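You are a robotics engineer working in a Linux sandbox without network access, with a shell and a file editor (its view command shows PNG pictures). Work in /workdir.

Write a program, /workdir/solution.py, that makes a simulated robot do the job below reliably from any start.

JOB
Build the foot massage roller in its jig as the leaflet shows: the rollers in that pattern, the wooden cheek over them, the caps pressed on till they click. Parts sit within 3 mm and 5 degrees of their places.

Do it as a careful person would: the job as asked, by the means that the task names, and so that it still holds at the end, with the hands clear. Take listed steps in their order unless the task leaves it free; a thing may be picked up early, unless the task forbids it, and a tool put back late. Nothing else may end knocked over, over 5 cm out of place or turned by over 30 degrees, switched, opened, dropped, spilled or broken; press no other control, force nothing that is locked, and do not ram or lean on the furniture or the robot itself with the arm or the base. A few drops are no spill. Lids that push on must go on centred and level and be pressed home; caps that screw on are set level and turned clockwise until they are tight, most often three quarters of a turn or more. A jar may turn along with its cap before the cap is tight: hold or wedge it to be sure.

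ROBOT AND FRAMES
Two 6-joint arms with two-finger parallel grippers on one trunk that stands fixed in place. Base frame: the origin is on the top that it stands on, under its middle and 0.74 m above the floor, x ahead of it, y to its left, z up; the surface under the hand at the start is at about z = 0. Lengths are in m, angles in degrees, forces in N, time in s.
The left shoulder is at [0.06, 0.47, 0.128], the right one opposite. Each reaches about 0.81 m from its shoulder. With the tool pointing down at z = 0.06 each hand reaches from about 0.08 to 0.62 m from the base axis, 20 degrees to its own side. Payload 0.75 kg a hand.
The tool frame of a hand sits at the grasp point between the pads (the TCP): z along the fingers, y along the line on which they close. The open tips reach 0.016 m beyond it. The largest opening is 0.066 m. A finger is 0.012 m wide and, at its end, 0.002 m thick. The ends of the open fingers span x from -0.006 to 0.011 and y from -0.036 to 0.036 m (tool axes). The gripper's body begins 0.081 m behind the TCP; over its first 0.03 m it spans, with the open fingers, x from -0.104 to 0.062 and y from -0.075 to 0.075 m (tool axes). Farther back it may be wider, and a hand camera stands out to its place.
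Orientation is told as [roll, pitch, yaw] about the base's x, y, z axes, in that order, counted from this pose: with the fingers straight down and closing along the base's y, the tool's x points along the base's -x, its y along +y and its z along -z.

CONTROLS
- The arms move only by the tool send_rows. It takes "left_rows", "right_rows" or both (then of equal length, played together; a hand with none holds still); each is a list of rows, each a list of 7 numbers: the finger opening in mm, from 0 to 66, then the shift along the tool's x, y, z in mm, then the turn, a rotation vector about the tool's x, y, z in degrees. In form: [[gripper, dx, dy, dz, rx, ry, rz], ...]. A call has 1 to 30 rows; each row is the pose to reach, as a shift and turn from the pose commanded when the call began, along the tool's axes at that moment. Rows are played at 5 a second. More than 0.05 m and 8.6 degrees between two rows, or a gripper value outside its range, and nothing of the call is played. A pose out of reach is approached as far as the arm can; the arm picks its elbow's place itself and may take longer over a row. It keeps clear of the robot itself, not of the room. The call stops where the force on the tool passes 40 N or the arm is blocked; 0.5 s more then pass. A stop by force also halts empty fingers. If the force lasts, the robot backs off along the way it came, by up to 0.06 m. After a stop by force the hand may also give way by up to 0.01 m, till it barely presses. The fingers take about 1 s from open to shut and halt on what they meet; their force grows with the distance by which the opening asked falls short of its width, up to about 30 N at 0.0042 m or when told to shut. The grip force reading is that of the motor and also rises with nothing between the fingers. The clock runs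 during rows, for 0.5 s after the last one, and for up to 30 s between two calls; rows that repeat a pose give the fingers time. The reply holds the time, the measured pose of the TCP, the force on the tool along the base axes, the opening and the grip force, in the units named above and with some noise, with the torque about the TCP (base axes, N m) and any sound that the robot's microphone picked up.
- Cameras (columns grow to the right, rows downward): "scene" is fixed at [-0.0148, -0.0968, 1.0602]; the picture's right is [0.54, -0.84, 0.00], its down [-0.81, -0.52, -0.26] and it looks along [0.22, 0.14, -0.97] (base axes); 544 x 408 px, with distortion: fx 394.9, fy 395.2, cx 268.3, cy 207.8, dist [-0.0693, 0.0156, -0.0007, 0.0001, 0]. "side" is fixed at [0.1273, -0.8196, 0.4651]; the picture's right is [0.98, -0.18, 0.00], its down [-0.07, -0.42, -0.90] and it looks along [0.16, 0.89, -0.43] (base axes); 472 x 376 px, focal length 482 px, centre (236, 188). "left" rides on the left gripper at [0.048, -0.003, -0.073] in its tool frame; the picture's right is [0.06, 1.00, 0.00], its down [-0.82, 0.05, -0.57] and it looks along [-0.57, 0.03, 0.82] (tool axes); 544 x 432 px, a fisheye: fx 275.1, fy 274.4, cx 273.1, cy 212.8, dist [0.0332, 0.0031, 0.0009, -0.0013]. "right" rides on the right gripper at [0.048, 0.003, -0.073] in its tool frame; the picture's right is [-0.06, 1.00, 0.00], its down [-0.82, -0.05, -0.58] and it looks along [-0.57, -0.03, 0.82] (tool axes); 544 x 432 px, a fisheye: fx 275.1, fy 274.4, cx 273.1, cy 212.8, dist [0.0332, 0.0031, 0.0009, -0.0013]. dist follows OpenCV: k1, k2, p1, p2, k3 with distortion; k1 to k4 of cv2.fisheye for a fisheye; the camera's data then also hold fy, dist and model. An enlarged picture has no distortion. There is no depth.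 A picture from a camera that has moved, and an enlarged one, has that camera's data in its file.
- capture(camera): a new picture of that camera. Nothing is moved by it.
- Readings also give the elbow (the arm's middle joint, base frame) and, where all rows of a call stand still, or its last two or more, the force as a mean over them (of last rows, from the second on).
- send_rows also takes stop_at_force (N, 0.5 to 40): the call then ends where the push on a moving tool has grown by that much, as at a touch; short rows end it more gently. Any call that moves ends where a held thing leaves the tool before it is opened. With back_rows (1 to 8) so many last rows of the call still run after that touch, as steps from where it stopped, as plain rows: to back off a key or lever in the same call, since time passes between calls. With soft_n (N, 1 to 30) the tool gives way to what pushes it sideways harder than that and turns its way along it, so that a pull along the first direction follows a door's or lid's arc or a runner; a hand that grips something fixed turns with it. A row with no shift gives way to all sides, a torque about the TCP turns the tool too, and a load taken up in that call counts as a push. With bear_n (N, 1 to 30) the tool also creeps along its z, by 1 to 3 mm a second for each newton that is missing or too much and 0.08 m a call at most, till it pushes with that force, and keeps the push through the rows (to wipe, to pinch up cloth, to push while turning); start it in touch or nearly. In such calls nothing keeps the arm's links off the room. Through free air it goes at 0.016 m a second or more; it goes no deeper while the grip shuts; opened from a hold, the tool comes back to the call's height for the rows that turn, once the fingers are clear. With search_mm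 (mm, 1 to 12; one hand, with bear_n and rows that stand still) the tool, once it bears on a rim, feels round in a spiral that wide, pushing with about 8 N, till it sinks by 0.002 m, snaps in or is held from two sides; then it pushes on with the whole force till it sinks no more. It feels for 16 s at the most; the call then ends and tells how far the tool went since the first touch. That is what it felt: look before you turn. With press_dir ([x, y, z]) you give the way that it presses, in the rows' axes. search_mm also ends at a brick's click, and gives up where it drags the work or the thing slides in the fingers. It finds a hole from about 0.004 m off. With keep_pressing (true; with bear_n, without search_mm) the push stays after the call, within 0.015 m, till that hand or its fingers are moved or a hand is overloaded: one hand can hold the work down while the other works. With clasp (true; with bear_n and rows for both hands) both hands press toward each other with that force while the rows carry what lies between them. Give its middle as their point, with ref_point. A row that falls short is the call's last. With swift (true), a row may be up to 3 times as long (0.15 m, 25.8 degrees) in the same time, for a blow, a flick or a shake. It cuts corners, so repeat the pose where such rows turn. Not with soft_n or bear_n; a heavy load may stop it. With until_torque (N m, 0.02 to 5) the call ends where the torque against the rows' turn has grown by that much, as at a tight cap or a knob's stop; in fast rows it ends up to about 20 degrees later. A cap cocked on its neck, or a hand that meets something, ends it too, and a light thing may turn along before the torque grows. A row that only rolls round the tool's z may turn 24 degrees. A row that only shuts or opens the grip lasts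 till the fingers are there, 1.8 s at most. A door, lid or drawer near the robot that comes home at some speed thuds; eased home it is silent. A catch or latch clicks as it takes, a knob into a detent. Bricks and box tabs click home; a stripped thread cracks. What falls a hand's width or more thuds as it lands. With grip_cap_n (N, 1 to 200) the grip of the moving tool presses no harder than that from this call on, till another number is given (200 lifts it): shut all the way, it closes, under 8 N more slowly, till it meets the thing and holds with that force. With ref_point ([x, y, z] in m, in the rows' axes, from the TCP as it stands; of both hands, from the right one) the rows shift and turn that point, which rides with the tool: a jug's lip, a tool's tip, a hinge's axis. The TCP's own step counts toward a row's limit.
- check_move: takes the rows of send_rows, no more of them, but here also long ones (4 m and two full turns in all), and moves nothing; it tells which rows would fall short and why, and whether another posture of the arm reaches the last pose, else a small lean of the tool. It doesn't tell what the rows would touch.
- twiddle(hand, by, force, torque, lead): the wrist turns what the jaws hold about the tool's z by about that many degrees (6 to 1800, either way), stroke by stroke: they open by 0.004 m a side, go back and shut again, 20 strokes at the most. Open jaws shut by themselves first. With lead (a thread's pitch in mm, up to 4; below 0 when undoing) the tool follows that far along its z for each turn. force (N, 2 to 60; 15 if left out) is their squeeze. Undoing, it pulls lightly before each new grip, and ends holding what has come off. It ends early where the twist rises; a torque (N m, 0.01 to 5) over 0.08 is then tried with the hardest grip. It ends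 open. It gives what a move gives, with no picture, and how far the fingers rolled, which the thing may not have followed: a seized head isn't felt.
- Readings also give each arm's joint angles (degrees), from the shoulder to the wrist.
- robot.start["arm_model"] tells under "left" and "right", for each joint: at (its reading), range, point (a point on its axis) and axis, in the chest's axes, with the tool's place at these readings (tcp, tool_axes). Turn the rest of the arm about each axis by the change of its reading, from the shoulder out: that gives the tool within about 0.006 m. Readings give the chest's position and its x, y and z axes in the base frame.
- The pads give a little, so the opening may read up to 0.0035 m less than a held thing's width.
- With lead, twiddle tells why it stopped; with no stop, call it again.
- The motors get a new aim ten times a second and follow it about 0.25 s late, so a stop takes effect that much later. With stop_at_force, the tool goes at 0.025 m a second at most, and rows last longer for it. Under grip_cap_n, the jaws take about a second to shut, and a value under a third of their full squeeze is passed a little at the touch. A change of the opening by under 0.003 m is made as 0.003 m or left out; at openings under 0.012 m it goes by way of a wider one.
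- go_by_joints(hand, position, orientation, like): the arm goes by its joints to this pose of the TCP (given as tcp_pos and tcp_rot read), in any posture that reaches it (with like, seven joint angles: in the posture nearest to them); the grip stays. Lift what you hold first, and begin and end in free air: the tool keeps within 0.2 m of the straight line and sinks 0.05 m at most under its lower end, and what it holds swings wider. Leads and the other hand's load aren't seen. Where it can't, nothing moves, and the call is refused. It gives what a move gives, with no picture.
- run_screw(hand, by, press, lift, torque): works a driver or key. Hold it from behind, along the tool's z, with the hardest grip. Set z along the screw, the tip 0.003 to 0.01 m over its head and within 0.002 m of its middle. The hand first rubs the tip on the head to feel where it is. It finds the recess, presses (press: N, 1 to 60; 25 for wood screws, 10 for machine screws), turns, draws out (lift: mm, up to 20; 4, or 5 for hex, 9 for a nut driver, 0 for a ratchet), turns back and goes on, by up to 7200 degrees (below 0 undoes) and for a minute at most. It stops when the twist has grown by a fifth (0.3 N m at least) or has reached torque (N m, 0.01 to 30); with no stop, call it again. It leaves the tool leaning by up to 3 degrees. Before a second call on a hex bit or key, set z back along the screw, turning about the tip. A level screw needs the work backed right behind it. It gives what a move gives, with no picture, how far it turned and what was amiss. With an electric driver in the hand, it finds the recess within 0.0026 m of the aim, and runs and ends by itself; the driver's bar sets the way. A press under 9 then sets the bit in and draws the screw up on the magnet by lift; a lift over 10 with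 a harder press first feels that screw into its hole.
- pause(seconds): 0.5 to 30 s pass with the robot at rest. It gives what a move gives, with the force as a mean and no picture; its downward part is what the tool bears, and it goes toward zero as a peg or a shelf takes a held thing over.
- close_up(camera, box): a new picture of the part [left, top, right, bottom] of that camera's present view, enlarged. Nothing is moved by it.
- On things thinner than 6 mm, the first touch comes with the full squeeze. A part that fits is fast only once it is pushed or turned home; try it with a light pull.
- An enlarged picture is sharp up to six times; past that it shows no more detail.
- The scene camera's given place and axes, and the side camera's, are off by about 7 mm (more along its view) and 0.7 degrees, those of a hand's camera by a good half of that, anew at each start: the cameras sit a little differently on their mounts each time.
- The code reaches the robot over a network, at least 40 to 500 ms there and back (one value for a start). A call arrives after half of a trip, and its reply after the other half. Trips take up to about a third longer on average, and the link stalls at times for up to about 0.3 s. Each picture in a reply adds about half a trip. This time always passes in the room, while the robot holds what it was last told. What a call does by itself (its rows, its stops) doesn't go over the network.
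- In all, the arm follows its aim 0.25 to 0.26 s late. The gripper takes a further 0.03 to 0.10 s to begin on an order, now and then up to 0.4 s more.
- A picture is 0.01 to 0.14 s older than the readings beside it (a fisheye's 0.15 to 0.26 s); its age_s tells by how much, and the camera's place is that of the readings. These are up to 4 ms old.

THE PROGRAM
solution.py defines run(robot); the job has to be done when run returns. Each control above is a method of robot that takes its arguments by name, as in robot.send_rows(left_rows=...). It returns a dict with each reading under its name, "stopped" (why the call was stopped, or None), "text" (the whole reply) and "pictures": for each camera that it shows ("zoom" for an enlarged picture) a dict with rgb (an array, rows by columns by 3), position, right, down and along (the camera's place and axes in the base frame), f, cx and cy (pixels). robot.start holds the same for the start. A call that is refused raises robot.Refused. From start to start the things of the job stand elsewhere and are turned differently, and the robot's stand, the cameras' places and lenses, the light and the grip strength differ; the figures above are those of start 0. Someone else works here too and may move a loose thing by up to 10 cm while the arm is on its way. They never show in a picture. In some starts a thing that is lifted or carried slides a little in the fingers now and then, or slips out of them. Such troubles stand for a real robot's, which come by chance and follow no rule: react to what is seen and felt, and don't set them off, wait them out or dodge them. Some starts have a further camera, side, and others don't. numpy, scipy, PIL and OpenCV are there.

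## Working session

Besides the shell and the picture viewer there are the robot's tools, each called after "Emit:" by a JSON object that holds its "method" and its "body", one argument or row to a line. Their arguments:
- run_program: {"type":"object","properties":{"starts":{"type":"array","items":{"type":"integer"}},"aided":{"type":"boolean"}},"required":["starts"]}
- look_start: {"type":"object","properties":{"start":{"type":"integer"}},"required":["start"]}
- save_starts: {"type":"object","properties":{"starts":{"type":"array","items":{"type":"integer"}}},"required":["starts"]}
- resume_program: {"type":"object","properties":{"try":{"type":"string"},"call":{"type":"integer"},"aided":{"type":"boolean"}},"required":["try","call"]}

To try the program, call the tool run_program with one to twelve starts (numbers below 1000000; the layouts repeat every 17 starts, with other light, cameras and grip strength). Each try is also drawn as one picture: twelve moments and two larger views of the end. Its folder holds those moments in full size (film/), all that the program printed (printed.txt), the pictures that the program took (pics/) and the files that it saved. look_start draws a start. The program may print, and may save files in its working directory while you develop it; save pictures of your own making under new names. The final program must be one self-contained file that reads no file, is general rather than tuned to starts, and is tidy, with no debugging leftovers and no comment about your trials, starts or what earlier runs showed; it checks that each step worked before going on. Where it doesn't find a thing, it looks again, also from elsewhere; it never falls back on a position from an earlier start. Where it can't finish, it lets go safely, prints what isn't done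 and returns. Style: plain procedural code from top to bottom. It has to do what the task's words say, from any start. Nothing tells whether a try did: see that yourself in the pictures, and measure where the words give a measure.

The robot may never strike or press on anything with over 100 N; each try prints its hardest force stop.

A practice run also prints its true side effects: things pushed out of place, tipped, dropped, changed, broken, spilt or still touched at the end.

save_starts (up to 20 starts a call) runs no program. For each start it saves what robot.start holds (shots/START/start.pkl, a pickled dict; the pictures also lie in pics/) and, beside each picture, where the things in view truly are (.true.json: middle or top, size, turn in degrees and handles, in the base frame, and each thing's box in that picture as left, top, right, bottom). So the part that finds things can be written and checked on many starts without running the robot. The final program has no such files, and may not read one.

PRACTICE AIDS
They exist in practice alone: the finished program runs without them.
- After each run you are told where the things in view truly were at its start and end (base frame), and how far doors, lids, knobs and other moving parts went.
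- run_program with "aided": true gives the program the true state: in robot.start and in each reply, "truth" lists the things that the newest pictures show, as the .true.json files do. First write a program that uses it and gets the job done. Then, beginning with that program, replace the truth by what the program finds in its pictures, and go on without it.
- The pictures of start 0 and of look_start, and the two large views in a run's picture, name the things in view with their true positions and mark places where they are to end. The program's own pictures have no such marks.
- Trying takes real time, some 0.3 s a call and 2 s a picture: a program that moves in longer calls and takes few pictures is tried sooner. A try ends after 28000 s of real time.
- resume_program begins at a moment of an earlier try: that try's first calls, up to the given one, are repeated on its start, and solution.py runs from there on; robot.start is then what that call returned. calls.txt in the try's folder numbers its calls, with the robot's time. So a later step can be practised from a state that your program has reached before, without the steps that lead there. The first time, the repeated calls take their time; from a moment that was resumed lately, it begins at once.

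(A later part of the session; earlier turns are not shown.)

```bash
cd /workdir && cat src/k_job.py src/j_hand.py
```

```text
# ---------------------------------------------------------------- the job

def list_slots():
    """Every part's kind, rod and height, in the order of the leaflet."""
    roller = 2 * SHAPES["wood"].half[2]
    slots = [(kind, rod, STACK_FOOT + (level + 0.5) * roller)
             for level, layer in enumerate(LAYERS) for rod, kind in enumerate(layer)]
    slots += [("cheek", 1, STACK_FOOT + len(LAYERS) * roller + SHAPES["cheek"].half[2])]
    slots += [("cap", rod, CAP_SEAT) for rod in range(3)]
    return [SimpleNamespace(kind=kind, rod=rod, height=height, costs={}) for kind, rod, height in slots]


def choose_part(world, slots):
    """The loose part for the first of these slots: the parts of a kind share out the rods from right to left."""
    kind = slots[0].kind
    rods = sorted(slot.rod for slot in slots if slot.kind == kind)
    parts = sorted((part for part in world.parts if part.kind == kind), key=lambda part: -part.merit)[:len(rods)]
    parts.sort(key=lambda part: part.pose[1, 3])
    shares = np.linspace(0, len(parts) - 1, len(rods))
    wanted = np.mean([share for share, rod in zip(shares, rods) if rod == slots[0].rod])

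    def trouble(index):
        failures = sum(length((failed - parts[index].pose)[:2, 3]) < 30 * MM for failed in world.failed_grasps)
        return abs(index - wanted) + 0.8 * failures

    return parts[min(range(len(parts)), key=trouble)] if parts else None


def deliver(world, arm, slot):
    """Takes the held part to its slot. Returns None once it is seen there, else the spot at which to look for it."""
    arm.heard_click = False
    threaded = thread(world, arm, slot)
    if not threaded and still_holds(arm):
        return set_down(world, arm)
    spot = true_tool(arm, arm.joints)[:3, 3]
    note("let go" if threaded else "LOST", spot / MM)  # DEV
    open_hand(arm, SHAPES[slot.kind].width + OPEN_TO_LEAVE)
    if length(spot[:2] - on_rod(world, slot, 0, 0)[:2, 3]) > 40 * MM:
        return spot
    rise(arm, max(ROD_TOP + 40 * MM - spot[2], 10 * MM))
    if not seen_in_place(world, arm, slot, (40, 10, 70) if threaded else (40,)):
        return spot
    if slot.kind == "cap" and not arm.heard_click and not press_with_fingertips(world, arm, slot):
        return spot
    return None


def fill_slot(world, slots):
    """Gets a part into the first of these slots. Returns whether it is there."""
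    slot = slots[0]
    for _ in range(10):
        sweep(world, SWEEP, [slot.kind])
        sweep(world, WIDE_SWEEP, [slot.kind])
        part = choose_part(world, slots)
        if part is None:
            return False
        note("SLOT", slot.kind, slot.rod, slot.height / MM)  # DEV
        grasp = approach(world, part, slot)
        picked = grasp is not None and pick_up(world, part, grasp)
        world.parts = without(world.parts, part)
        spot = deliver(world, grasp.arm, slot) if picked else part.pose[:3, 3]
        if spot is None:
            world.built.append(SimpleNamespace(kind=slot.kind, pose=on_rod(world, slot, 0, slot.height)))
            return True
        look_round(world, spot, [later.kind for later in slots if later.kind == slot.kind])
    return False


def run(robot):
    world = SimpleNamespace(robot=robot, arms=[make_arm(robot, side) for side in ("left", "right")],
                            jig=flat_pose(0.28, 0, 0), parts=[], built=[], failed_grasps=[])
    _STATE["world"] = world  # DEV
    world.leaflet = leaflet_pose(world.jig, LEAFLET_PLACE)
    slots = list_slots()
    if any(calibrate(world) for _ in range(3)):
        sweep(world, SWEEP, [slot.kind for slot in slots])
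        while slots and fill_slot(world, slots):
            slots.pop(0)
    for arm in world.arms:
        park(world, arm)
    missing = ", ".join(f"{slot.kind} on the {('right', 'middle', 'left')[slot.rod]} rod" for slot in slots)
    print(f"Not done: {missing}." if slots else "The foot massage roller is built.")

# ---------------------------------------------------------------- handling a part

def open_hand(arm, gap):
    arm.holds, arm.gap = None, gap
    play(arm, [arm.aim])


def still_holds(arm):
    return -5 * MM < arm.reply[arm.side + "_finger_gap"] - SHAPES[arm.holds.kind].width < 3 * MM


def height_over(arm, tool):
    return true_tool(arm, arm.joints)[2, 3] - tool[2, 3]


def rise(arm, height):
    """Moves the tool up by so much, or as far as the arm reaches."""
    tool = true_tool(arm, arm.joints)
    for share in (1, 0.7, 0.4):
        goal = shift(share * height * way_up(tool[:3, :3])) @ tool
        if reach(arm, goal, arm.joints)[1]:
            break
    glide(arm, goal, 16 * MM)


def look_at(arm, kind, spot):
    return look(arm) if kind == "cheek" else look(arm, spot, SHAPES[kind].width / 2 + 18 * MM)


def approach(world, part, slot):
    """Brings an open hand over a part and measures the part from there. Returns the grasp, or None."""
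    grasp, hover = plan_grasp(world, part, slot), part.pose
    for _ in range(4):
        if grasp is None:
            break
        arm, hover = grasp.arm, grasp.hover
        note("grasp", arm.side, part.pose[:3, 3] / MM, "axis", part.pose[:3, 2], "cost", grasp.cost, "held", grasp.held[:3, 2], reach(arm, grasp.tool)[0] / DEG)  # DEV
        take_turn(world, arm)
        arm.gap = SHAPES[part.kind].width + OPEN_TO_TAKE
        if not travel(world, arm, hover):
            break
        picture = look(arm)
        survey(world, picture)
        if part.kind != "cheek":
            picture = look_at(arm, part.kind, part.pose[:3, 3])
            hide_fixtures(world, picture)
        tag(loose=(part.kind, part.pose))  # DEV
        merit, found = examine_closely(world, picture, part)
        note("near", merit, found[:3, 3] / MM, found[:3, 2])  # DEV
        if merit < 0.62:
            break
        part.pose = found
        grasp = plan_grasp(world, part, slot, hover)
        if grasp and grasp.arm is arm and alike(grasp.hover, hover, 15 * MM, 10 * DEG):
            return grasp
    note("no grasp" if grasp is None else "gave up")  # DEV
    world.failed_grasps.append(pose(hover[:3, :3], part.pose[:3, 3]))
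    return None


def pick_up(world, part, grasp):
    """Grips a part and lifts it. Returns whether it is in the hand."""
    arm, form = grasp.arm, SHAPES[part.kind]
    if glide(arm, (grasp.tool + grasp.hover) / 2) and glide(arm, grasp.tool, 8 * MM):
        if height_over(arm, grasp.tool) < 10 * MM:
            settle(arm, grasp.tool, 1.5 * MM, 1.5 * MM, 5)
    held = inverse(true_tool(arm, arm.joints)) @ grasp.tool @ grasp.held
    if length((held - grasp.held)[:3, 3]) < 6.5 * MM:
        held[:3, :3], held[1, 3] = swing(held[:3, 2], held[:3, 2] * [1, 0, 1]) @ held[:3, :3], 0
        arm.holds, arm.gap = SimpleNamespace(kind=part.kind, pose=held), form.width
        play(arm, [arm.aim])
        note("gripped", arm.reply[arm.side + "_finger_gap"] / MM, arm.reply[arm.side + "_gripper_force"], held[:3, 3] / MM)  # DEV
        if not still_holds(arm):
            open_hand(arm, form.width + OPEN_TO_TAKE)
    glide(arm, grasp.hover, 16 * MM)
    if arm.holds and still_holds(arm):
        return True
    note("pick failed", held[:3, 3] / MM)  # DEV
    world.failed_grasps.append(grasp.tool)
    open_hand(arm, form.width + OPEN_TO_TAKE)
    return False


def measure_held(arm):
    """The pose of the held part in the tool's frame as the camera sees it, or None where it doesn't."""
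    held = arm.holds
    picture = look_at(arm, held.kind, apply(true_tool(arm, arm.joints), held.pose[:3, 3]))
    tag(held=(held.kind, held.pose))  # DEV
    if held.kind == "cap":
        hide_fingers(picture, arm)
    doubt = 0.2 if held.kind == "cap" else 0.05
    tool_seen, best = inverse(picture["eye"]) @ true_tool(arm, arm.joints), (0.55, None)
    spread = np.array([3 * MM, 2 * MM, 3 * MM, 1.5 * DEG, 5 * DEG, 0.5 * DEG])
    for slide, tilt in ((0, 0), (5, 0), (-5, 0), (0, 14), (0, -14), (10, 0), (6, 14), (6, -14), (0, 30), (0, -30)):
        frame = tool_seen @ shift(held.pose[:3, 3] - slide * MM * held.pose[:3, 2])
        guess = pose(turn(tilt * DEG * EY) @ held.pose[:3, :3], np.zeros(3))
        seen, share = fit_part(picture, held.kind, frame, guess, spread, 4 * MM)
        best = max(best, (share - doubt * bool(slide or tilt), inverse(tool_seen) @ seen), key=lambda fit: fit[0])
        if best[0] > 0.8:
            break
    change = np.full(6, np.nan) if best[1] is None else pose_error(best[1], held.pose)  # DEV
    note("in hand", best[0], change[:3] / MM, change[3:] / DEG, arm.reply[arm.side + "_finger_gap"] / MM)  # DEV
    return best[1]


def thread(world, arm, slot):
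    """Puts the held part on its rod: a cap pressed home, others as low as the hand may go. Returns whether it is."""
    held, touch = arm.holds, ROD_TOP + SHAPES[slot.kind].half[2]
    entry = (8 if slot.kind == "cap" else 14) * MM

    def tool_at(height):
        return on_rod(world, slot, yaw, height) @ inverse(held.pose)

    for _ in range(4):
        cost, yaw, lowest = plan_fitting(world, arm, slot, held.pose)
        if yaw is None or not still_holds(arm):
            return False
        note("fitting", cost, "drop", (lowest - slot.height) / MM, reach(arm, tool_at(touch))[0] / DEG)  # DEV
        if not travel(world, arm, tool_at(touch + 22 * MM)):
            continue
        seen = measure_held(arm)
        held.pose = held.pose if seen is None else seen
        lowest = plan_fitting(world, arm, slot, held.pose, [yaw])[2]
        if lowest is None or not still_holds(arm):
            continue
        glide(arm, tool_at(touch + 6 * MM), 8 * MM)
        settle(arm, tool_at(touch + 6 * MM), (0.7 if slot.kind == "cap" else 0.9) * MM, 3 * MM)
        if not still_holds(arm):
            return False
        glide(arm, tool_at(touch - entry), 4 * MM)
        if height_over(arm, tool_at(touch - entry)) > 0.3 * entry:
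            settle(arm, tool_at(touch - entry), 4 * MM, 0.3 * entry, 1)
        seen = measure_held(arm)
        if not still_holds(arm):
            return False
        offset = (true_tool(arm, arm.joints) @ (held.pose if seen is None else seen) - on_rod(world, slot, 0, touch))[:3, 3]
        note("entered", offset / MM, np.array(arm.reply[arm.side + "_wrist_force"]))  # DEV
        entered = length(offset[:2]) < 3.5 * MM and offset[2] < -0.5 * entry
        if slot.kind == "cap":
            if (entered or arm.heard_click) and press_home(arm, tool_at(slot.height)):
                return True
        elif entered:
            glide(arm, tool_at(lowest + 2 * MM))
            return True
        rise(arm, entry + 22 * MM)
    return False


def press_home(arm, tool):
    """Presses down at a pose, ever harder, till the cap has clicked. Returns whether it has."""
    joints = reach(arm, tool, arm.joints)[0]
    downward = -np.tanh(chain(arm, joints)[1][2] / 0.05)
    for push in range(6, 50, 7):
        clicked_before = arm.heard_click
        played = play(arm, [motor_aim(arm, joints, downward, push)] * 3)
        note("press", push, arm.heard_click, pose_error(true_tool(arm, arm.joints), tool)[:3] / MM, np.array(arm.reply[arm.side + "_wrist_force"]))  # DEV
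        if clicked_before or not played or length(arm.reply[arm.side + "_wrist_force"]) > 31:
            break
    play(arm, [motor_aim(arm, joints, 0)] * 2)
    return arm.heard_click


def press_with_fingertips(world, arm, slot):
    """Presses a cap that sits loose on its rod with the shut fingers. Returns whether it clicked."""
    for lean in np.array([0, 15, 30, 45]) * DEG:
        rotation = tool_turn(0, lean).T
        under_tips = pose(rotation, GRIP_POINT - rotation[:, 2] * (SHAPES["cap"].half[2] + 6 * MM))
        yaw = plan_fitting(world, arm, slot, under_tips)[1]
        if yaw is not None:
            tool = on_rod(world, slot, yaw, slot.height) @ inverse(under_tips)
            take_turn(world, arm)
            arm.gap = 0
            travel(world, arm, shift(25 * MM * EZ) @ tool)
            settle(arm, shift(8 * MM * EZ) @ tool, 1.5 * MM, 3 * MM)
            clicked = press_home(arm, tool)
            rise(arm, 35 * MM)
            return clicked
    return False


def set_down(world, arm):
    """Puts the held part back on the mat. Returns where it should be now."""
    held = arm.holds
    for tool in islice(plan_set_down(world, arm), 5):
        note("set down", tool[:3, 3] / MM, reach(arm, tool)[0] / DEG, (tool @ held.pose)[:3, 2])  # DEV
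        if travel(world, arm, shift(HOVER * EZ) @ tool) and glide(arm, tool, 8 * MM):
            settle(arm, tool, 5 * MM, 1.5 * MM, 3)
            break
        if not still_holds(arm):
            break
    spot = apply(true_tool(arm, arm.joints), held.pose[:3, 3])
    open_hand(arm, SHAPES[held.kind].width + OPEN_TO_TAKE)
    rise(arm, HOVER)
    return spot


def seen_on_rod(world, arm, slot, yaws):
    """How far above its place a picture from the side shows the part on its rod; None if none of these yaws does."""
    place = on_rod(world, slot, 0, slot.height)
    spread = np.repeat([1.5 * MM, 0.3 * DEG], 3)
    for yaw in yaws:
        if go_to_view(world, arm, place[:3, 3], 0.24, -arm.sign * yaw * DEG, 30 * DEG):
            picture = look_at(arm, slot.kind, place[:3, 3])
            tag(slot=(slot.kind, place))  # DEV
            for proud in np.array([0, 4, 8] if slot.kind == "cap" else [0]) * MM:
                guess = shift(proud * EZ) @ place
                seen, share = fit_part(picture, slot.kind, inverse(picture["eye"]) @ guess, np.eye(4), spread, 3 * MM)
                offset = (picture["eye"] @ seen - guess)[:3, 3]
                note("in place", share, proud / MM, offset / MM)  # DEV
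                if share > 0.45 and length(offset) < 3.5 * MM:
                    return proud + offset[2]
    return None
```

```bash
cd /workdir && cat src/a_core.py src/b_jig.py src/c_arm.py
```

```text
"""Builds the foot massage roller in its jig: twelve rollers, the top cheek, three caps.

Lengths are in metres and angles in radians unless a name or a comment says otherwise.
A pose is a 4 x 4 matrix. A part's frame has its origin in the middle and z along the bore.
"""
from functools import lru_cache
from itertools import islice
from types import SimpleNamespace

import cv2
import numpy as np
from scipy.optimize import least_squares
from scipy.spatial import ConvexHull
from scipy.spatial.transform import Rotation

MM = 0.001
DEG = np.pi / 180
EX, EY, EZ = np.eye(3)
TOOL_DOWN = np.diag([-1.0, 1.0, -1.0])

# The leaflet's pattern, layer by layer from below, for the right, the middle and the left rod.
LAYERS = [("wood", "orange", "wood"),
          ("teal", "wood", "teal"),
          ("teal", "wood", "teal"),
          ("wood", "orange", "wood")]

# The jig, about the foot of its middle rod on the table; the rods stand in a row along y.
MAT_MIDDLE, MAT_HALF, MAT_TOP = np.array([10, 0]) * MM, np.array([135, 430]) * MM, 8 * MM
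PLATE_HALF, PLATE_TOP = np.array([45, 110]) * MM, 27 * MM
FRAME_HALF, FRAME_TOP = np.array([33.5, 96.55]) * MM, 38.55 * MM
POCKET_HALF, STACK_FOOT = np.array([25.75, 88.9]) * MM, 42 * MM
ROD_PITCH, ROD_RADIUS, ROD_TIP_RADIUS, ROD_TOP = 55 * MM, 4 * MM, 2.67 * MM, 171.8 * MM
CAP_SEAT = ROD_TOP - 3 * MM

# The bench, from the jig: its top, a post, and the lower front edge of the shelf that the posts carry.
BENCH_HALF, BENCH_POST, SHELF_CORNER = np.array([0.4, 0.6]), np.array([0.375, 0.445, 0]), np.array([0.18, 0, 0.46])

# The leaflet stands behind the jig. Its frame has its origin in the middle of its foot and x up the sheet.
LEAFLET_PLACE, LEAFLET_LEAN, LEAFLET_HALF = np.array([180 * MM, 0, 0]), 60 * DEG, np.array([150, 210]) * MM
PRINTED_CHEEK = np.array([44.5, -103, 0]) * MM, np.array([25.5, 92]) * MM

# Colour cues: weights of red, green and blue that rise on leaving a thing across its outline.
ANY, DARK, LIGHT = np.zeros(3), np.ones(3) / 2, -np.ones(3) / 2
BLUE = np.array([1.5, 0, -1.5])


# ---------------------------------------------------------------- geometry

def turn(vector):
    return cv2.Rodrigues(np.asarray(vector, float))[0]


def turn_vector(rotation):
    return Rotation.from_matrix(rotation).as_rotvec()


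def pose(rotation, position):
    matrix = np.eye(4)
    matrix[:3, :3], matrix[:3, 3] = rotation, position
    return matrix


def shift(vector):
    return pose(np.eye(3), vector)


def nudge(six):
    return pose(turn(six[3:6]), six[:3])


def flat_pose(x, y, yaw):
    return pose(turn(yaw * EZ), [x, y, 0])


def tool_turn(yaw, lean):
    """The tool pointing down, turned by yaw, with its body leant toward its camera's side."""
    return turn(yaw * EZ) @ turn(-lean * EY) @ TOOL_DOWN


def inverse(matrix):
    return pose(matrix[:3, :3].T, -matrix[:3, :3].T @ matrix[:3, 3])


def apply(matrix, points):
    return np.asarray(points) @ matrix[:3, :3].T + matrix[:3, 3]


def length(vectors):
    return np.linalg.norm(vectors, axis=-1)


def unit(vectors):
    return vectors / (length(vectors)[..., None] + 1e-12)


def angle_between(a, b):
    return np.arctan2(length(np.cross(a, b)), np.dot(a, b))


def swing(a, b):
    """The shortest rotation that takes direction a to direction b."""
    return turn(unit(np.cross(a, b) + 1e-9 * EX) * angle_between(a, b))


# ---------------------------------------------------------------- cameras and edges

def camera_pose(picture):
    axes = np.array([picture["right"], picture["down"], picture["along"]]).T
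    return pose(Rotation.from_matrix(axes).as_matrix(), picture["position"])


def project(picture, points):
    """Pixels of points given in the camera's frame."""
    x, y, z = np.moveaxis(points, -1, 0)
    if picture.get("model") == "fisheye":
        radius = np.hypot(x, y) + 1e-12
        off_axis = np.minimum(np.arctan2(radius, z), 1.5)
        scale = off_axis * np.polyval([*picture["dist"][::-1], 1], off_axis ** 2) / radius
        x, y = x * scale, y * scale
    else:
        z = np.maximum(z, 0.2 * np.hypot(x, y) + 1e-6)
        x, y = x / z, y / z
        if picture.get("dist") is not None:
            k1, k2, p1, p2, k3 = picture["dist"]
            r2 = np.minimum(x * x + y * y, 1.5)
            scale = np.polyval([k3, k2, k1, 1], r2)
            x, y = (x * scale + 2 * p1 * x * y + p2 * (r2 + 2 * x * x),
                    y * scale + 2 * p2 * x * y + p1 * (r2 + 2 * y * y))
    return np.stack([picture["cx"] + picture["f"] * x, picture["cy"] + picture.get("fy", picture["f"]) * y], -1)


def in_picture(picture, pixels, border=3):
    height, width = picture["rgb"].shape[:2]
    inside = ((pixels > border) & (pixels < [width - 1 - border, height - 1 - border])).all(-1)
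    if picture.get("model") == "fisheye":
        inside &= length(pixels - [picture["cx"], picture["cy"]]) < 1.08 * picture["f"]
    if "hidden" in picture:
        columns, rows = np.moveaxis(np.clip(pixels, 0, [width - 1, height - 1]).astype(int), -1, 0)
        inside &= picture["hidden"][rows, columns] == 0
    return inside


def sample(picture, pixels, blur):
    """Colours at an array of pixels, from the picture smoothed by so many pixels."""
    grid, size = pixels.reshape(len(pixels), -1, 2), np.array(picture["rgb"].shape[1::-1])
    low = np.clip(grid.min((0, 1)) - 3 * blur - 1, 0, size - 2).astype(int)
    high = np.clip(grid.max((0, 1)) + 3 * blur + 2, low + 2, size).astype(int)
    patch = cv2.GaussianBlur(picture["rgb"][low[1]:high[1], low[0]:high[0]].astype(np.float32), (0, 0), blur)
    colours = cv2.remap(patch, (grid - low).astype(np.float32), None, cv2.INTER_LINEAR, borderMode=cv2.BORDER_REPLICATE)
    return colours.reshape(*pixels.shape[:-1], 3)


def edge(points, along, outward, cue):
    """Rows of an outline: a point, the edge's direction, a direction out of the thing, a colour cue."""
    return np.hstack(np.broadcast_arrays(points, along, outward, cue))


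def line(start, end, count, outward, cue):
    start, end = np.asarray(start, float), np.asarray(end, float)
    steps = (np.arange(count)[:, None] + 0.5) / count
    return edge(start + steps * (end - start), unit(end - start), np.asarray(outward, float), cue)


def ring(centre, radius, count, cue):
    around = np.arange(count) * 2 * np.pi / count
    outward = np.stack([np.cos(around), np.sin(around), 0 * around], -1)
    return edge(centre + radius * outward, np.cross(EZ, outward), outward, cue)


def outline_pixels(picture, to_camera, outline):
    """Where an outline lies in a picture, and its outward normals there."""
    points = outline[:, :3]
    pixels, ahead, out = project(picture, apply(to_camera, [points, points + 1e-4 * outline[:, 3:6],
                                                            points + 1e-4 * outline[:, 6:9]]))
    normals = unit(ahead - pixels)[:, ::-1] * [-1, 1]
    return pixels, normals * np.sign(((out - pixels) * normals).sum(-1))[:, None]


def find_edges(picture, pixels, normals, cues, reach):
    """How far along each normal the best edge lies within reach (pixels), and whether there is one."""
    stride = max(0.5, reach / 16)
    steps = np.arange(-np.ceil(reach / stride) - 2, np.ceil(reach / stride) + 2.5) * stride
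    spots = pixels[:, None] + steps[:, None] * normals[:, None]
    sideways = normals[:, None, ::-1] * [-1, 1]
    strips = np.stack([spots + side * sideways for side in (-1.5, 0, 1.5)], 1)
    profile = sample(picture, strips, max(0.8, stride * 1.5)).mean(1)
    change = (profile[:, 2:] - profile[:, :-2]) / (profile.mean(1, keepdims=True) + 12)
    strength = np.where(cues.any(1)[:, None], np.einsum("nsc,nc->ns", change, cues), length(change))
    before, here, after = strength[:, :-2], strength[:, 1:-1], strength[:, 2:]
    peaks = np.where((here >= before) & (here >= after), here, 0)
    best = np.argmax(np.sqrt(np.maximum(peaks, 0)) * np.exp(-0.5 * (steps[2:-2] / reach) ** 2), 1)
    pick = np.arange(len(best)), best
    bend = np.minimum(before[pick] - 2 * here[pick] + after[pick], -1e-9)
    offsets = steps[2:-2][best] + stride * np.clip(0.5 * (before[pick] - after[pick]) / bend, -1, 1)
    return offsets, peaks[pick] > 0.02


def fit_edges(views, values, expected, spread, reaches):
    """Adjusts values till outlines lie on the edges in pictures.

    A view is (picture, place, draw): place(values) is the pose of the thing in the camera's frame and
    draw(pose) its visible outline. The values are held loosely to expected +- spread. Each of the reaches
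    (pixels) is one round. Returns the values and, for each view, the share of its outline that is met.
    """
    values, shares = np.array(values, float), []
    for reach in reaches:
        slopes, misses, shares = [np.zeros((0, len(values)))], [np.zeros(0)], []
        for picture, place, draw in views:
            to_camera = place(values)
            outline = draw(to_camera)
            pixels, normals = outline_pixels(picture, to_camera, outline)
            seen = in_picture(picture, pixels)
            if seen.sum() < 6:
                shares.append(0.0)
                continue
            outline, pixels, normals = outline[seen], pixels[seen], normals[seen]
            offsets, found = find_edges(picture, pixels, normals, outline[:, 9:], reach)
            moved = np.array([apply(place(values + step), outline[:, :3]) for step in np.diag(spread) * 1e-3])
            slopes.append(((project(picture, moved) - pixels) * normals).sum(-1).T[found] * 1e3)
            misses.append(offsets[found])
            shares.append(np.mean(found & (abs(offsets) < 0.5 * reach)))
        slopes, misses = np.vstack(slopes), np.concatenate(misses)
        step = np.zeros(len(values))
        for scale in reach * np.array([1, 0.6, 0.4, 0.3, 0.25, 0.25]):
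            weights = 1 / (scale ** 2 + (misses - slopes @ step) ** 2) / 8
            step = np.linalg.solve(slopes.T * weights @ slopes + np.eye(len(values)),
                                   slopes.T * weights @ misses + (expected - values) / spread)
        values += step * spread
    return values, shares


# ---------------------------------------------------------------- the jig and the leaflet

def box_side(half, height, out, share, cue, facing=1):
    """The middle share of the level edge of a box that lies in direction out."""
    along = np.cross(EZ, out)
    middle = out * (half @ abs(out[:2])) + height * EZ
    span = along * (half @ abs(along[:2])) * share
    return line(middle - span, middle + span, 30 if out[0] else 14, facing * out, cue)


def blue_outline(to_camera):
    """The edges of the jig that have its blue on one side only."""
    eye, rows = inverse(to_camera)[:3, 3], []
    for out in (EX, -EX, EY, -EY):
        beyond_plate, beyond_frame = (eye @ out - half @ abs(out[:2]) for half in (PLATE_HALF, FRAME_HALF))
        if beyond_frame > -0.9 * (eye[2] - FRAME_TOP):
            rows.append(box_side(PLATE_HALF, MAT_TOP if beyond_plate > 0 else PLATE_TOP, out, 0.97, BLUE))
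        height = FRAME_TOP if beyond_frame > -18 * MM else STACK_FOOT - 1.6 * MM
        rows.append(box_side(POCKET_HALF, height, out, 0.85 if out[0] else 0.55, BLUE, -1))
    return np.vstack(rows)


def rod_foot(rod):
    return (rod - 1) * ROD_PITCH * EY


def jig_outline(to_camera):
    eye, rows = inverse(to_camera)[:3, 3], [blue_outline(to_camera)]
    for out in (EX, -EX, EY, -EY):
        beyond_frame = eye @ out - FRAME_HALF @ abs(out[:2])
        if beyond_frame > -0.9 * (eye[2] - FRAME_TOP):
            rows.append(box_side(FRAME_HALF, FRAME_TOP, out, 0.97, ANY))
        if beyond_frame > 45 * MM:
            rows.append(box_side(PLATE_HALF, PLATE_TOP, out, 0.97, ANY))
            rows.append(box_side(FRAME_HALF, PLATE_TOP, out, 0.97, ANY))
    for foot in map(rod_foot, range(3)):
        rows.append(ring(foot + ROD_TOP * EZ, ROD_TIP_RADIUS, 12, ANY))
        if length((eye - foot)[:2]) > 20 * MM:
            beside = unit(np.cross(EZ, eye - foot)) * ROD_RADIUS
            rows += [line(foot + out + 50 * MM * EZ, foot + out + (ROD_TOP - 4 * MM) * EZ, 16, out, ANY)
                     for out in (beside, -beside)]
    return np.vstack(rows)


def seen_from_above(picture, to_camera, half, height, step):
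    """The picture laid flat on a level plane: its colours, which of them count, and their places."""
    xs, ys = np.meshgrid(*(np.arange(-size, size + step / 2, step) for size in half))
    places = np.stack([xs, ys, 0 * xs + height], -1)
    pixels = project(picture, apply(to_camera, places))
    blur = np.clip(0.5 * step * picture["f"] / length(to_camera[:3, 3]), 0.7, 4)
    return sample(picture, pixels, blur), in_picture(picture, pixels), places


def locate_jig(picture, guess):
    """The jig's pose in the camera's frame, searched for round a guess, and the share of it that is seen."""
    colours, valid, places = seen_from_above(picture, guess, (0.16, 0.24), 33 * MM, 2 * MM)
    blueness = np.where(valid, np.clip(np.log((colours[..., 2] + 12) / (colours[..., 0] + 12)), -0.1, 0.5), 0.1)
    window = places[55:-55, 45:-45]
    matches = []
    for yaw in np.arange(-14, 15, 2) * DEG:
        away = abs(window @ turn(yaw * EZ))[..., :2]
        blue = (away < PLATE_HALF).all(-1) & ~(away < POCKET_HALF).all(-1)
        rest = (away < PLATE_HALF + 12 * MM).all(-1) & ~blue
        pattern = (blue / blue.sum() - rest / rest.sum()).astype(np.float32)
        _, score, _, (column, row) = cv2.minMaxLoc(cv2.matchTemplate(blueness.astype(np.float32), pattern, cv2.TM_CCORR))
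        matches.append((score, *(places[row, column] - window[0, 0])[:2], yaw))
    rough = guess @ flat_pose(*max(matches)[1:])
    pixels_per_mm = picture["f"] * MM / length(rough[:3, 3])
    values, spread = np.zeros(6), np.repeat([15 * MM, 3 * DEG], 3)
    for draw, reaches in ((blue_outline, [12, 8, 5, 3]), (jig_outline, [4, 3, 2])):
        view = (picture, lambda six: rough @ nudge(six), draw)
        values, shares = fit_edges([view], values, np.zeros(6), spread, np.maximum(np.array(reaches) * pixels_per_mm, 1.5))
    return rough @ nudge(values), shares[0]


def leaflet_outline(_):
    """The sheet's border and the dark cheek that is printed on it."""
    rows = []
    for centre, half, cue in (([LEAFLET_HALF[0], 0, 0], LEAFLET_HALF, LIGHT), (*PRINTED_CHEEK, DARK)):
        for out in (EX, -EX, EY, -EY):
            rows.append(box_side(half, 0, out, 0.8, cue))
            rows[-1][:, :3] += centre
    return np.vstack(rows)


def leaflet_pose(jig, values):
    return jig @ flat_pose(*values) @ pose(turn(-LEAFLET_LEAN * EY), 6 * MM * EZ)


def locate_leaflet(world, pictures):
    views = [(picture, lambda values, eye=picture["eye"]: inverse(eye) @ leaflet_pose(world.jig, values),
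              leaflet_outline) for picture in pictures]
    fits = [fit_edges(views, LEAFLET_PLACE + [x, y, yaw], LEAFLET_PLACE, [20 * MM, 20 * MM, 5 * DEG], [16, 10, 6, 3, 2])
            for x in (-15 * MM, 15 * MM) for y in (-15 * MM, 15 * MM) for yaw in (-4 * DEG, 4 * DEG)]
    world.leaflet = leaflet_pose(world.jig, max(fits, key=lambda fit: sum(fit[1]))[0])

# ---------------------------------------------------------------- the arms

JOINTS = [0, 1, 3, 4, 5, 6]
LINK_MASSES = np.array([0.8, 0.32, 0.41, 0.12, 0.75])


def make_arm(robot, side):
    start, model = robot.start, robot.start["arm_model"][side]
    chest = pose(np.array(start["chest axes"]).T, start["chest position"])
    arm = SimpleNamespace(robot=robot, side=side, sign=1 if side == "left" else -1, gap=66 * MM, holds=None)
    arm.zero, arm.limits = np.radians(model["at"])[JOINTS], np.radians(model["range"])[JOINTS]
    arm.axes = unit(np.array(model["axis"])[JOINTS] @ chest[:3, :3].T)
    arm.points = apply(chest, np.array(model["point"])[JOINTS])
    arm.home = chest @ pose(turn(turn_vector(np.array(model["tool_axes"]).T)), model["tcp"])
    arm.mount = inverse(arm.home) @ camera_pose(start["pictures"][side])
    arm.errors, arm.trim, arm.adrift, arm.heard_click = np.zeros(18), np.zeros((2, 6)), True, False
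    arm.joints = arm.aim = arm.zero
    return arm


def chain(arm, joints):
    """The tool's pose, its Jacobian and the places of the joints."""
    frame, axes, points = np.eye(4), [], []
    for axis, point, angle in zip(arm.axes, arm.points, joints - arm.zero):
        axes.append(frame[:3, :3] @ axis)
        points.append(apply(frame, point))
        rotation = turn(axis * angle)
        frame = frame @ pose(rotation, point - rotation @ point)
    tool, axes, points = frame @ arm.home, np.array(axes), np.array(points)
    return tool, np.hstack([np.cross(axes, tool[:3, 3] - points), axes]).T, points


def gravity_load(arm, joints):
    """The torque of the arm's own weight about each joint, in N m."""
    tool, jacobian, points = chain(arm, joints)
    centres = np.vstack([(points[1:-1] + points[2:]) / 2, points[-1] + 20 * MM * tool[:3, 2]])
    torques = np.einsum("jlc,cj->jl", np.cross(centres - points[:, None], -9.81 * EZ), jacobian[3:])
    return np.triu(torques, -1) @ LINK_MASSES


def pose_error(wanted, actual):
    return np.r_[wanted[:3, 3] - actual[:3, 3], turn_vector(wanted[:3, :3] @ actual[:3, :3].T)]


def read_joints(arm, reply):
    """The joint readings, refined by the finer reading of the tool's pose."""
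    joints = np.radians(reply[arm.side + "_joint angles"])[JOINTS]
    rotation = Rotation.from_euler("xyz", reply[arm.side + "_tcp_rot"], degrees=True).as_matrix() @ TOOL_DOWN
    tool, jacobian, _ = chain(arm, joints)
    weighted = jacobian.T * [36, 36, 36, 1, 1, 1]
    error = pose_error(pose(rotation, reply[arm.side + "_tcp_pos"]), tool)
    return joints + np.linalg.solve(weighted @ jacobian + np.eye(6), weighted @ error)


def solve_joints(arm, tool, joints):
    """The joint angles near the given ones that come closest to a pose, and whether they reach it."""
    for _ in range(30):
        actual, jacobian, _ = chain(arm, joints)
        error = pose_error(tool, actual)
        if abs(error).max() < 2e-5:
            return joints, True
        step = np.linalg.solve(jacobian.T @ jacobian + 1e-5 * np.eye(6), jacobian.T @ error)
        joints = np.clip(joints + step * min(1, 0.4 / abs(step).max()), *arm.limits.T)
    return joints, False
```

```bash
cd /workdir && cat src/d_calib.py src/e_parts.py src/f_room.py src/z_dev.py
```

```text
# ---------------------------------------------------------------- the hand's shape, in the tool's frame

# Sections of a finger in mm: z, x from and to, y from and to (counted from the pad).
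FINGER_SECTIONS = np.array([[-79, -24, 24, 5, 27], [-42, -28, 28, 4, 27], [-30, -21, 22, 3, 27],
                            [-15, -13, 16, 2, 16], [16, -5, 10, 0, 2.5]]) * MM
# Boxes in mm: the rail, the fisheye camera, the bracket opposite, the wrist.
BODY_BOXES = np.array([[[-25, -75, -115], [28, 75, -79]], [[28, -22, -110], [62, 22, -76]],
                       [[-118, -24, -152], [-25, 24, -97]], [[-35, -40, -230], [35, 40, -115]]]) * MM
# The corners of a finger as its camera sees it.
FINGER_CORNERS = np.array([[14.8, 15.4, -15], [9, 0.1, 16.3], [-1.1, -0.1, 15.8], [-14.25, 3.5, -20]]) * MM


def box_surface(low, high, spacing):
    ticks = [np.linspace(a, b, int(np.ceil((b - a) / spacing)) + 1) for a, b in zip(low, high)]
    grid = np.stack(np.meshgrid(*ticks), -1).reshape(-1, len(low))
    return grid[((grid == low) | (grid == high)).any(1)]


@lru_cache
def finger_points(gap):
    """Points on the surface of the finger on the side of +y."""
    rows = []
    for z in np.linspace(FINGER_SECTIONS[0, 0], FINGER_SECTIONS[-1, 0], 20):
        x0, x1, y0, y1 = (np.interp(z, FINGER_SECTIONS[:, 0], column) for column in FINGER_SECTIONS.T[1:])
        rows += [(x, y + gap / 2, z) for x, y in box_surface((x0, y0), (x1, y1), 7 * MM)]
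    return np.array(rows)


@lru_cache
def hand_points(gap):
    body = [box_surface(low, high, (8 if high[2] > -0.1 else 16) * MM) for low, high in BODY_BOXES]
    return np.vstack([finger_points(gap), finger_points(gap) * [1, -1, 1], *body])


def finger_outline(gap):
    rows = []
    for sign in (1, -1):
        near, near_tip, far_tip, far = (FINGER_CORNERS + gap / 2 * EY) * [1, sign, 1]
        rows += [line(near, near_tip, 14, EX, DARK), line(near_tip, far_tip, 8, EZ, DARK),
                 line(far_tip, far, 14, -EX, DARK)]
    return np.vstack(rows)


def hide(picture, points):
    """Marks what lies behind the hull of these points (camera's frame) as hidden."""
    mask = picture.setdefault("hidden", np.zeros(picture["rgb"].shape[:2], np.uint8))
    cv2.fillConvexPoly(mask, cv2.convexHull(np.round(project(picture, points)).astype(np.int32)), 1)


def hide_fingers(picture, arm):
    to_camera = inverse(arm.mount @ nudge(arm.errors[12:]))
    for sign in (1, -1):
        hide(picture, apply(to_camera, finger_points(arm.gap) * [1, sign, 1]))


# ---------------------------------------------------------------- calibration

# An arm's errors: the offsets of its joints, their sag for each N m, and the seat of its camera.
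USUAL_SAG = np.array([0, 0, -0.12, 0.4, -0.25, 0]) * DEG
ERROR_SPREAD = np.r_[np.array([1, 1, 1, 3, 3, 3]) * DEG, np.array([0.001, 0.03, 0.05, 0.15, 0.15, 0.001]) * DEG,
                     np.repeat([1 * MM, 0.2 * DEG], 3)]


def joint_errors(arm, joints, errors):
    return errors[:6] + errors[6:12] * gravity_load(arm, joints)


def true_tool(arm, joints):
    return chain(arm, joints + joint_errors(arm, joints, arm.errors))[0]


def true_eye(picture, errors):
    """Where the camera that took a picture really stood."""
    eye = picture["told"] @ nudge(errors[-6:])
    if picture["arm"] is None:
        return eye
    arm, joints = picture["arm"], picture["joints"]
    return chain(arm, joints + joint_errors(arm, joints, errors))[0] @ inverse(chain(arm, joints)[0]) @ eye


def fit_camera_seat(arm, pictures):
    """Finds how the camera sits on the hand from where the open fingers show in its pictures."""
    views = [(picture, lambda six: inverse(arm.mount @ nudge(six)), lambda _: finger_outline(arm.gap))
             for picture in pictures]
    spread = np.repeat([4 * MM, 0.4 * DEG], 3)
    seat, _ = fit_edges(views, np.zeros(6), np.zeros(6), spread, [45, 40, 30, 24, 16, 10, 6, 4, 3, 2])
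    arm.errors = np.r_[np.zeros(6), USUAL_SAG, seat]
    for picture in pictures:
        hide_fingers(picture, arm)


def fit_errors(world, pictures):
    """Fits the jig's place and the errors of both arms and the scene camera to pictures of the jig.

    Returns, for each picture, the share of the jig's outline that the result meets.
    """
    left, right = world.arms
    slots = {"scene": slice(3, 9), "left": slice(9, 27), "right": slice(27, 45)}
    expected = np.r_[world.jig[:2, 3], turn_vector(world.jig[:3, :3])[2], np.zeros(6), left.errors, right.errors]
    spread = np.r_[20 * MM, 20 * MM, 3 * DEG, np.repeat([8 * MM, 0.6 * DEG], 3), ERROR_SPREAD, ERROR_SPREAD]

    def place(picture):
        return lambda values: inverse(true_eye(picture, values[slots[picture["camera"]]])) @ flat_pose(*values[:3])

    views = [(picture, place(picture), jig_outline) for picture in pictures]
    sightings = [(where, *locate_jig(picture, where(expected))) for picture, where, _ in views]
    corners = np.array([[0, -0.1, 0.03], [0, 0.1, 0.03], [0, 0, ROD_TOP]])

    def misfit(scaled):
        values = expected + scaled * spread
        misses = [(apply(where(values), corners) - apply(seen, corners)).ravel() / (0.006 * length(seen[:3, 3]))
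                  for where, seen, share in sightings if share > 0.55]
        return np.concatenate([scaled, *misses])

    values = expected + spread * least_squares(misfit, np.zeros(45), loss="soft_l1", max_nfev=25).x
    values, shares = fit_edges(views, values, expected, spread, [5, 3, 2, 1.5])
    world.jig = flat_pose(*values[:3])
    world.scene_errors, left.errors, right.errors = (values[slot] for slot in slots.values())
    return shares

# ---------------------------------------------------------------- the parts

def lathe(profile, mirrored=True):
    """Points on a turned shape, from pairs of radius and height in mm."""
    profile = profile + [(radius, -z) for radius, z in profile if mirrored and z]
    return np.vstack([ring(z * MM * EZ, radius * MM, 48, ANY)[:, :3] for radius, z in profile])


def slab(half, profile):
    """Points on a plate whose corners are those of a turned shape, set half apart."""
    points = lathe(profile)
    return points + np.sign(points + 1e-9) * [*half, 0]


def shape(points, width, face, bores, cue):
    return SimpleNamespace(points=points, width=width * MM, half=points.max(0), face=face * MM, bores=bores,
                           cue=np.array(cue, float))


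BORE_RADIUS, CHEEK_CORNER = 4.6 * MM, 12 * MM
CAP_BORE_RADIUS, CAP_BORE_DEPTH, CAP_GROOVE = 4.3 * MM, 6.7 * MM, 2.8 * MM
CHEEK_CORE = np.array([25 * MM, 88 * MM]) - CHEEK_CORNER
SHAPES = {
    "wood": shape(lathe([(14, 13), (17, 10)]), 34, 14, [1], [-1.5, 0, 1.5]),
    "orange": shape(lathe([(13.5, 13), (15.5, 8.5), (16.6, 4.3), (17, 0)]), 34, 13.5, [1], [-1, 0, 1]),
    "teal": shape(lathe([(15, 13), (16.5, 11.2)]), 34, 15, [1], [1, -1, 0]),
    "cheek": shape(slab(CHEEK_CORE, [(11, 7), (12, 5.5)]), 50, 0, [0, 1, 2], [-0.7, 0.3, 1.3]),
    "cap": shape(lathe([(7.8, 8), (9.3, 7.4), (10, 5.6), (10, -7.4), (9.4, -8)], mirrored=False), 20, 0, [], DARK),
}


def silhouette(points, to_camera, count, cue):
    """The outline of a convex shape as a camera sees it."""
    seen = apply(to_camera, points)
    seen = seen @ swing(EZ, seen.mean(0))
    flat = seen[:, :2] / seen[:, 2:]
    order = ConvexHull(flat).vertices
    order = np.r_[order, order[0]]
    run = np.r_[0, np.cumsum(length(np.diff(flat[order], axis=0)))]
    at = np.linspace(0, run[-1], count, endpoint=False)
    index = np.searchsorted(run, at, "right") - 1
    start, end = points[order[index]], points[order[index + 1]]
    places = start + (end - start) * ((at - run[index]) / np.diff(run)[index])[:, None]
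    return edge(places, unit(end - start), places, cue)


def part_outline(kind, to_camera, sharp):
    """The silhouette of a part and the bores and the rim that face the camera; in a sharp picture a cap's groove."""
    form, eye = SHAPES[kind], inverse(to_camera)[:3, 3]
    rows = [silhouette(form.points, to_camera, 96 if kind == "cheek" else 48, form.cue)]
    facing = unit(eye)[2]
    if abs(facing) > 0.4:
        out = np.sign(facing) * EZ
        rows += [ring(rod_foot(bore) + out * (form.half[2] - 1.5 * MM), BORE_RADIUS, 16, DARK) for bore in form.bores]
        if form.face and length(eye) < 0.17:
            rows.append(ring(out * form.half[2], form.face, 24, ANY))
    if kind == "cap" and facing < -0.4:
        rows.append(ring(-CAP_BORE_DEPTH * EZ, CAP_BORE_RADIUS, 16, DARK))
    if kind == "cap" and sharp:
        groove = ring(CAP_GROOVE * EZ, form.width / 2, 36, DARK)
        groove = groove[(groove[:, 6:9] * unit(eye - groove[:, :3])).sum(1) > 0.45]
        rows += [edge(groove[:, :3] + 0.2 * MM * out, groove[:, 3:6], out, DARK) for out in (EZ, -EZ)]
    return np.vstack(rows)


def fit_part(picture, kind, frame, guess, spread, widest):
    """Refines a part's pose, guessed in a frame that is given in the camera's, by steps along that frame's axes.

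    Returns the pose in the camera's frame and the share of the outline that is met.
    """
    pixels_per_mm = picture["f"] * MM / length(frame[:3, 3])
    reaches = np.geomspace(widest / MM * pixels_per_mm, max(0.8 * pixels_per_mm, 1.8), 7)
    view = (picture, lambda six: frame @ nudge(six) @ guess, lambda seen: part_outline(kind, seen, pixels_per_mm > 4))
    six, shares = fit_edges([view], np.zeros(6), np.zeros(6), spread, reaches)
    return frame @ nudge(six) @ guess, shares[0]

# ---------------------------------------------------------------- what the hands must keep clear of

# The robot keeps a hand out of a zone round its arm's foot (heights and radii) and round the upper arm.
FOOT_ZONE, FOOT_ZONE_TOP, UPPER_ARM_ZONE = np.array([[20, 60], [105, 113]]) * MM, 86 * MM, 52 * MM
FOREARM_RADIUS = 28 * MM


def block(frame, centre, half, radius=0.0):
    """A box, widened round its z axis by a radius: a cylinder where it has no width of its own."""
    return inverse(frame @ shift(centre)), np.array(half, float), radius


def post(frame, foot, radius, top):
    return block(frame, foot + top / 2 * EZ, [0, 0, top / 2], radius)


def part_block(kind, place):
    half = SHAPES[kind].half
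    if kind == "cheek":
        return block(place, np.zeros(3), [*CHEEK_CORE, half[2]], CHEEK_CORNER)
    return block(place, np.zeros(3), [0, 0, half[2]], SHAPES[kind].width / 2)


def fixtures(world):
    """Blocks for the jig, the leaflet, the bench's posts and the feet of the mast and the arms."""
    base = np.eye(4)
    blocks = [block(world.jig, PLATE_TOP / 2 * EZ, [*PLATE_HALF, PLATE_TOP / 2]),
              block(world.jig, STACK_FOOT / 2 * EZ, [*FRAME_HALF, STACK_FOOT / 2]),
              block(world.leaflet, [LEAFLET_HALF[0], 0, -70 * MM], [*LEAFLET_HALF + 3 * MM, 75 * MM]),
              post(base, np.zeros(3), 53 * MM, 0.04), post(base, np.zeros(3), 40 * MM, 0.7)]
    blocks += [post(world.jig, rod_foot(rod), ROD_RADIUS, ROD_TOP) for rod in range(3)]
    for arm in world.arms:
        foot = arm.points[0] * [1, 1, 0]
        blocks += [post(base, foot, 103 * MM, 12 * MM), post(base, foot, 72 * MM, 0.16),
                   block(base, foot + [-0.13, 0, 0.035], [0.07, 0.055, 0.035]),
                   post(world.jig, BENCH_POST * [1, arm.sign, 0], 30 * MM, SHELF_CORNER[2])]
    return blocks


def without(parts, gone):
    return [part for part in parts if part is not gone]


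def obstacles(world, but=None):
    """Blocks for everything that a hand may meet, except the ground and one part."""
    shelf = block(world.jig, SHELF_CORNER + [0.2, 0, 0.1], [0.2, 0.7, 0.1])
    parts = without(world.parts + world.built, but)
    return [shelf, *fixtures(world), *(part_block(part.kind, part.pose) for part in parts)]


def ground(world, points):
    """The height of the mat or the table under each point."""
    over_mat = (abs(apply(inverse(world.jig), points)[..., :2] - MAT_MIDDLE) < MAT_HALF + 1 * MM).all(-1)
    return np.where(over_mat, MAT_TOP, 0.0)


def clearance(points, blocks):
    """How near the points come to any of the blocks, up to 5 cm."""
    middle, nearest = points.mean(0), 50 * MM
    spread = length(points - middle).max()
    for to_block, half, radius in blocks:
        if length(np.maximum(abs(apply(to_block, middle)) - half, 0)) < spread + radius + nearest:
            beyond = abs(apply(to_block, points)) - half
            nearest = min(nearest, np.maximum(length(np.maximum(beyond[:, :2], 0)) - radius, beyond[:, 2]).min())
    return nearest


def arm_room(arm, joints, gap, blocks):
    """The space that is left round the forearm, and between the hand and the zones that its own arm keeps free."""
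    tool, _, (foot, shoulder, elbow, _, wrist, _) = chain(arm, joints)
    hand, upper_arm = apply(tool, hand_points(gap)), unit(elbow - shoulder)
    from_foot = np.maximum(length((hand - foot)[:, :2]) - np.interp(hand[:, 2], *FOOT_ZONE), hand[:, 2] - FOOT_ZONE_TOP)
    along = np.clip((hand - shoulder) @ upper_arm, 0, length(elbow - shoulder))
    from_upper_arm = length(hand - shoulder - along[:, None] * upper_arm) - UPPER_ARM_ZONE
    return min(from_foot.min(), from_upper_arm.min(), clearance(np.linspace(elbow, wrist, 16), blocks) - FOREARM_RADIUS)

import pickle as _pickle, time as _time, traceback as _tb
_LOG, _PICS, _STATE = [], [], {}
def note(*a):
    t = _STATE.get("t", 0)
    s = "%6.1f " % t + " ".join(np.array2string(x, precision=2, suppress_small=True, max_line_width=200) if isinstance(x, np.ndarray) else ("%.2f" % x if isinstance(x, float) else str(x)) for x in a)
    if _STATE: open("log.txt", "a").write(s + "\n")
    else: print(s)
def keep(picture):
    picture["call"] = len(_LOG); picture["t"] = _STATE.get("t"); picture["gap"] = picture["arm"].gap
    _PICS.append({k: v for k, v in picture.items() if k != "rgb"}); note("pic", len(_LOG))
def tag(**k): _PICS[-1].update(k)
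class _Robot:
    def __init__(s, robot): s.r = robot; s.start = robot.start; s.Refused = robot.Refused
    def __getattr__(s, n):
        def f(**k):
            r = getattr(s.r, n)(**k); _LOG.append((n, k, {a: b for a, b in r.items() if a != "pictures"}))
            _STATE["t"] = r.get("t", _STATE.get("t", 0))
            if r.get("heard"): note("SOUND", r["heard"])
            return r
        return f
def _dev_run(job, robot):
    _STATE["t"] = 0; t0 = _time.time()
    try: job(_Robot(robot))
    except Exception: print(_tb.format_exc()[-1200:])
    print("sim %.0f s, real %.0f s, cpu %.0f s, calls %d, pics %d, mem %d" % (_STATE["t"], _time.time() - t0, _time.process_time(), len(_LOG), len(_PICS), __import__('resource').getrusage(0).ru_maxrss / 1e3))
    w = _STATE.get("world")
    if w:
        w.robot = None
        for a in w.arms: a.robot = None; a.reply = None
    _pickle.dump((w, [{k: v for k, v in p.items() if k not in ("rgb", "blurred", "hidden")} for p in _PICS], _LOG), open("state.pkl", "wb"))
```

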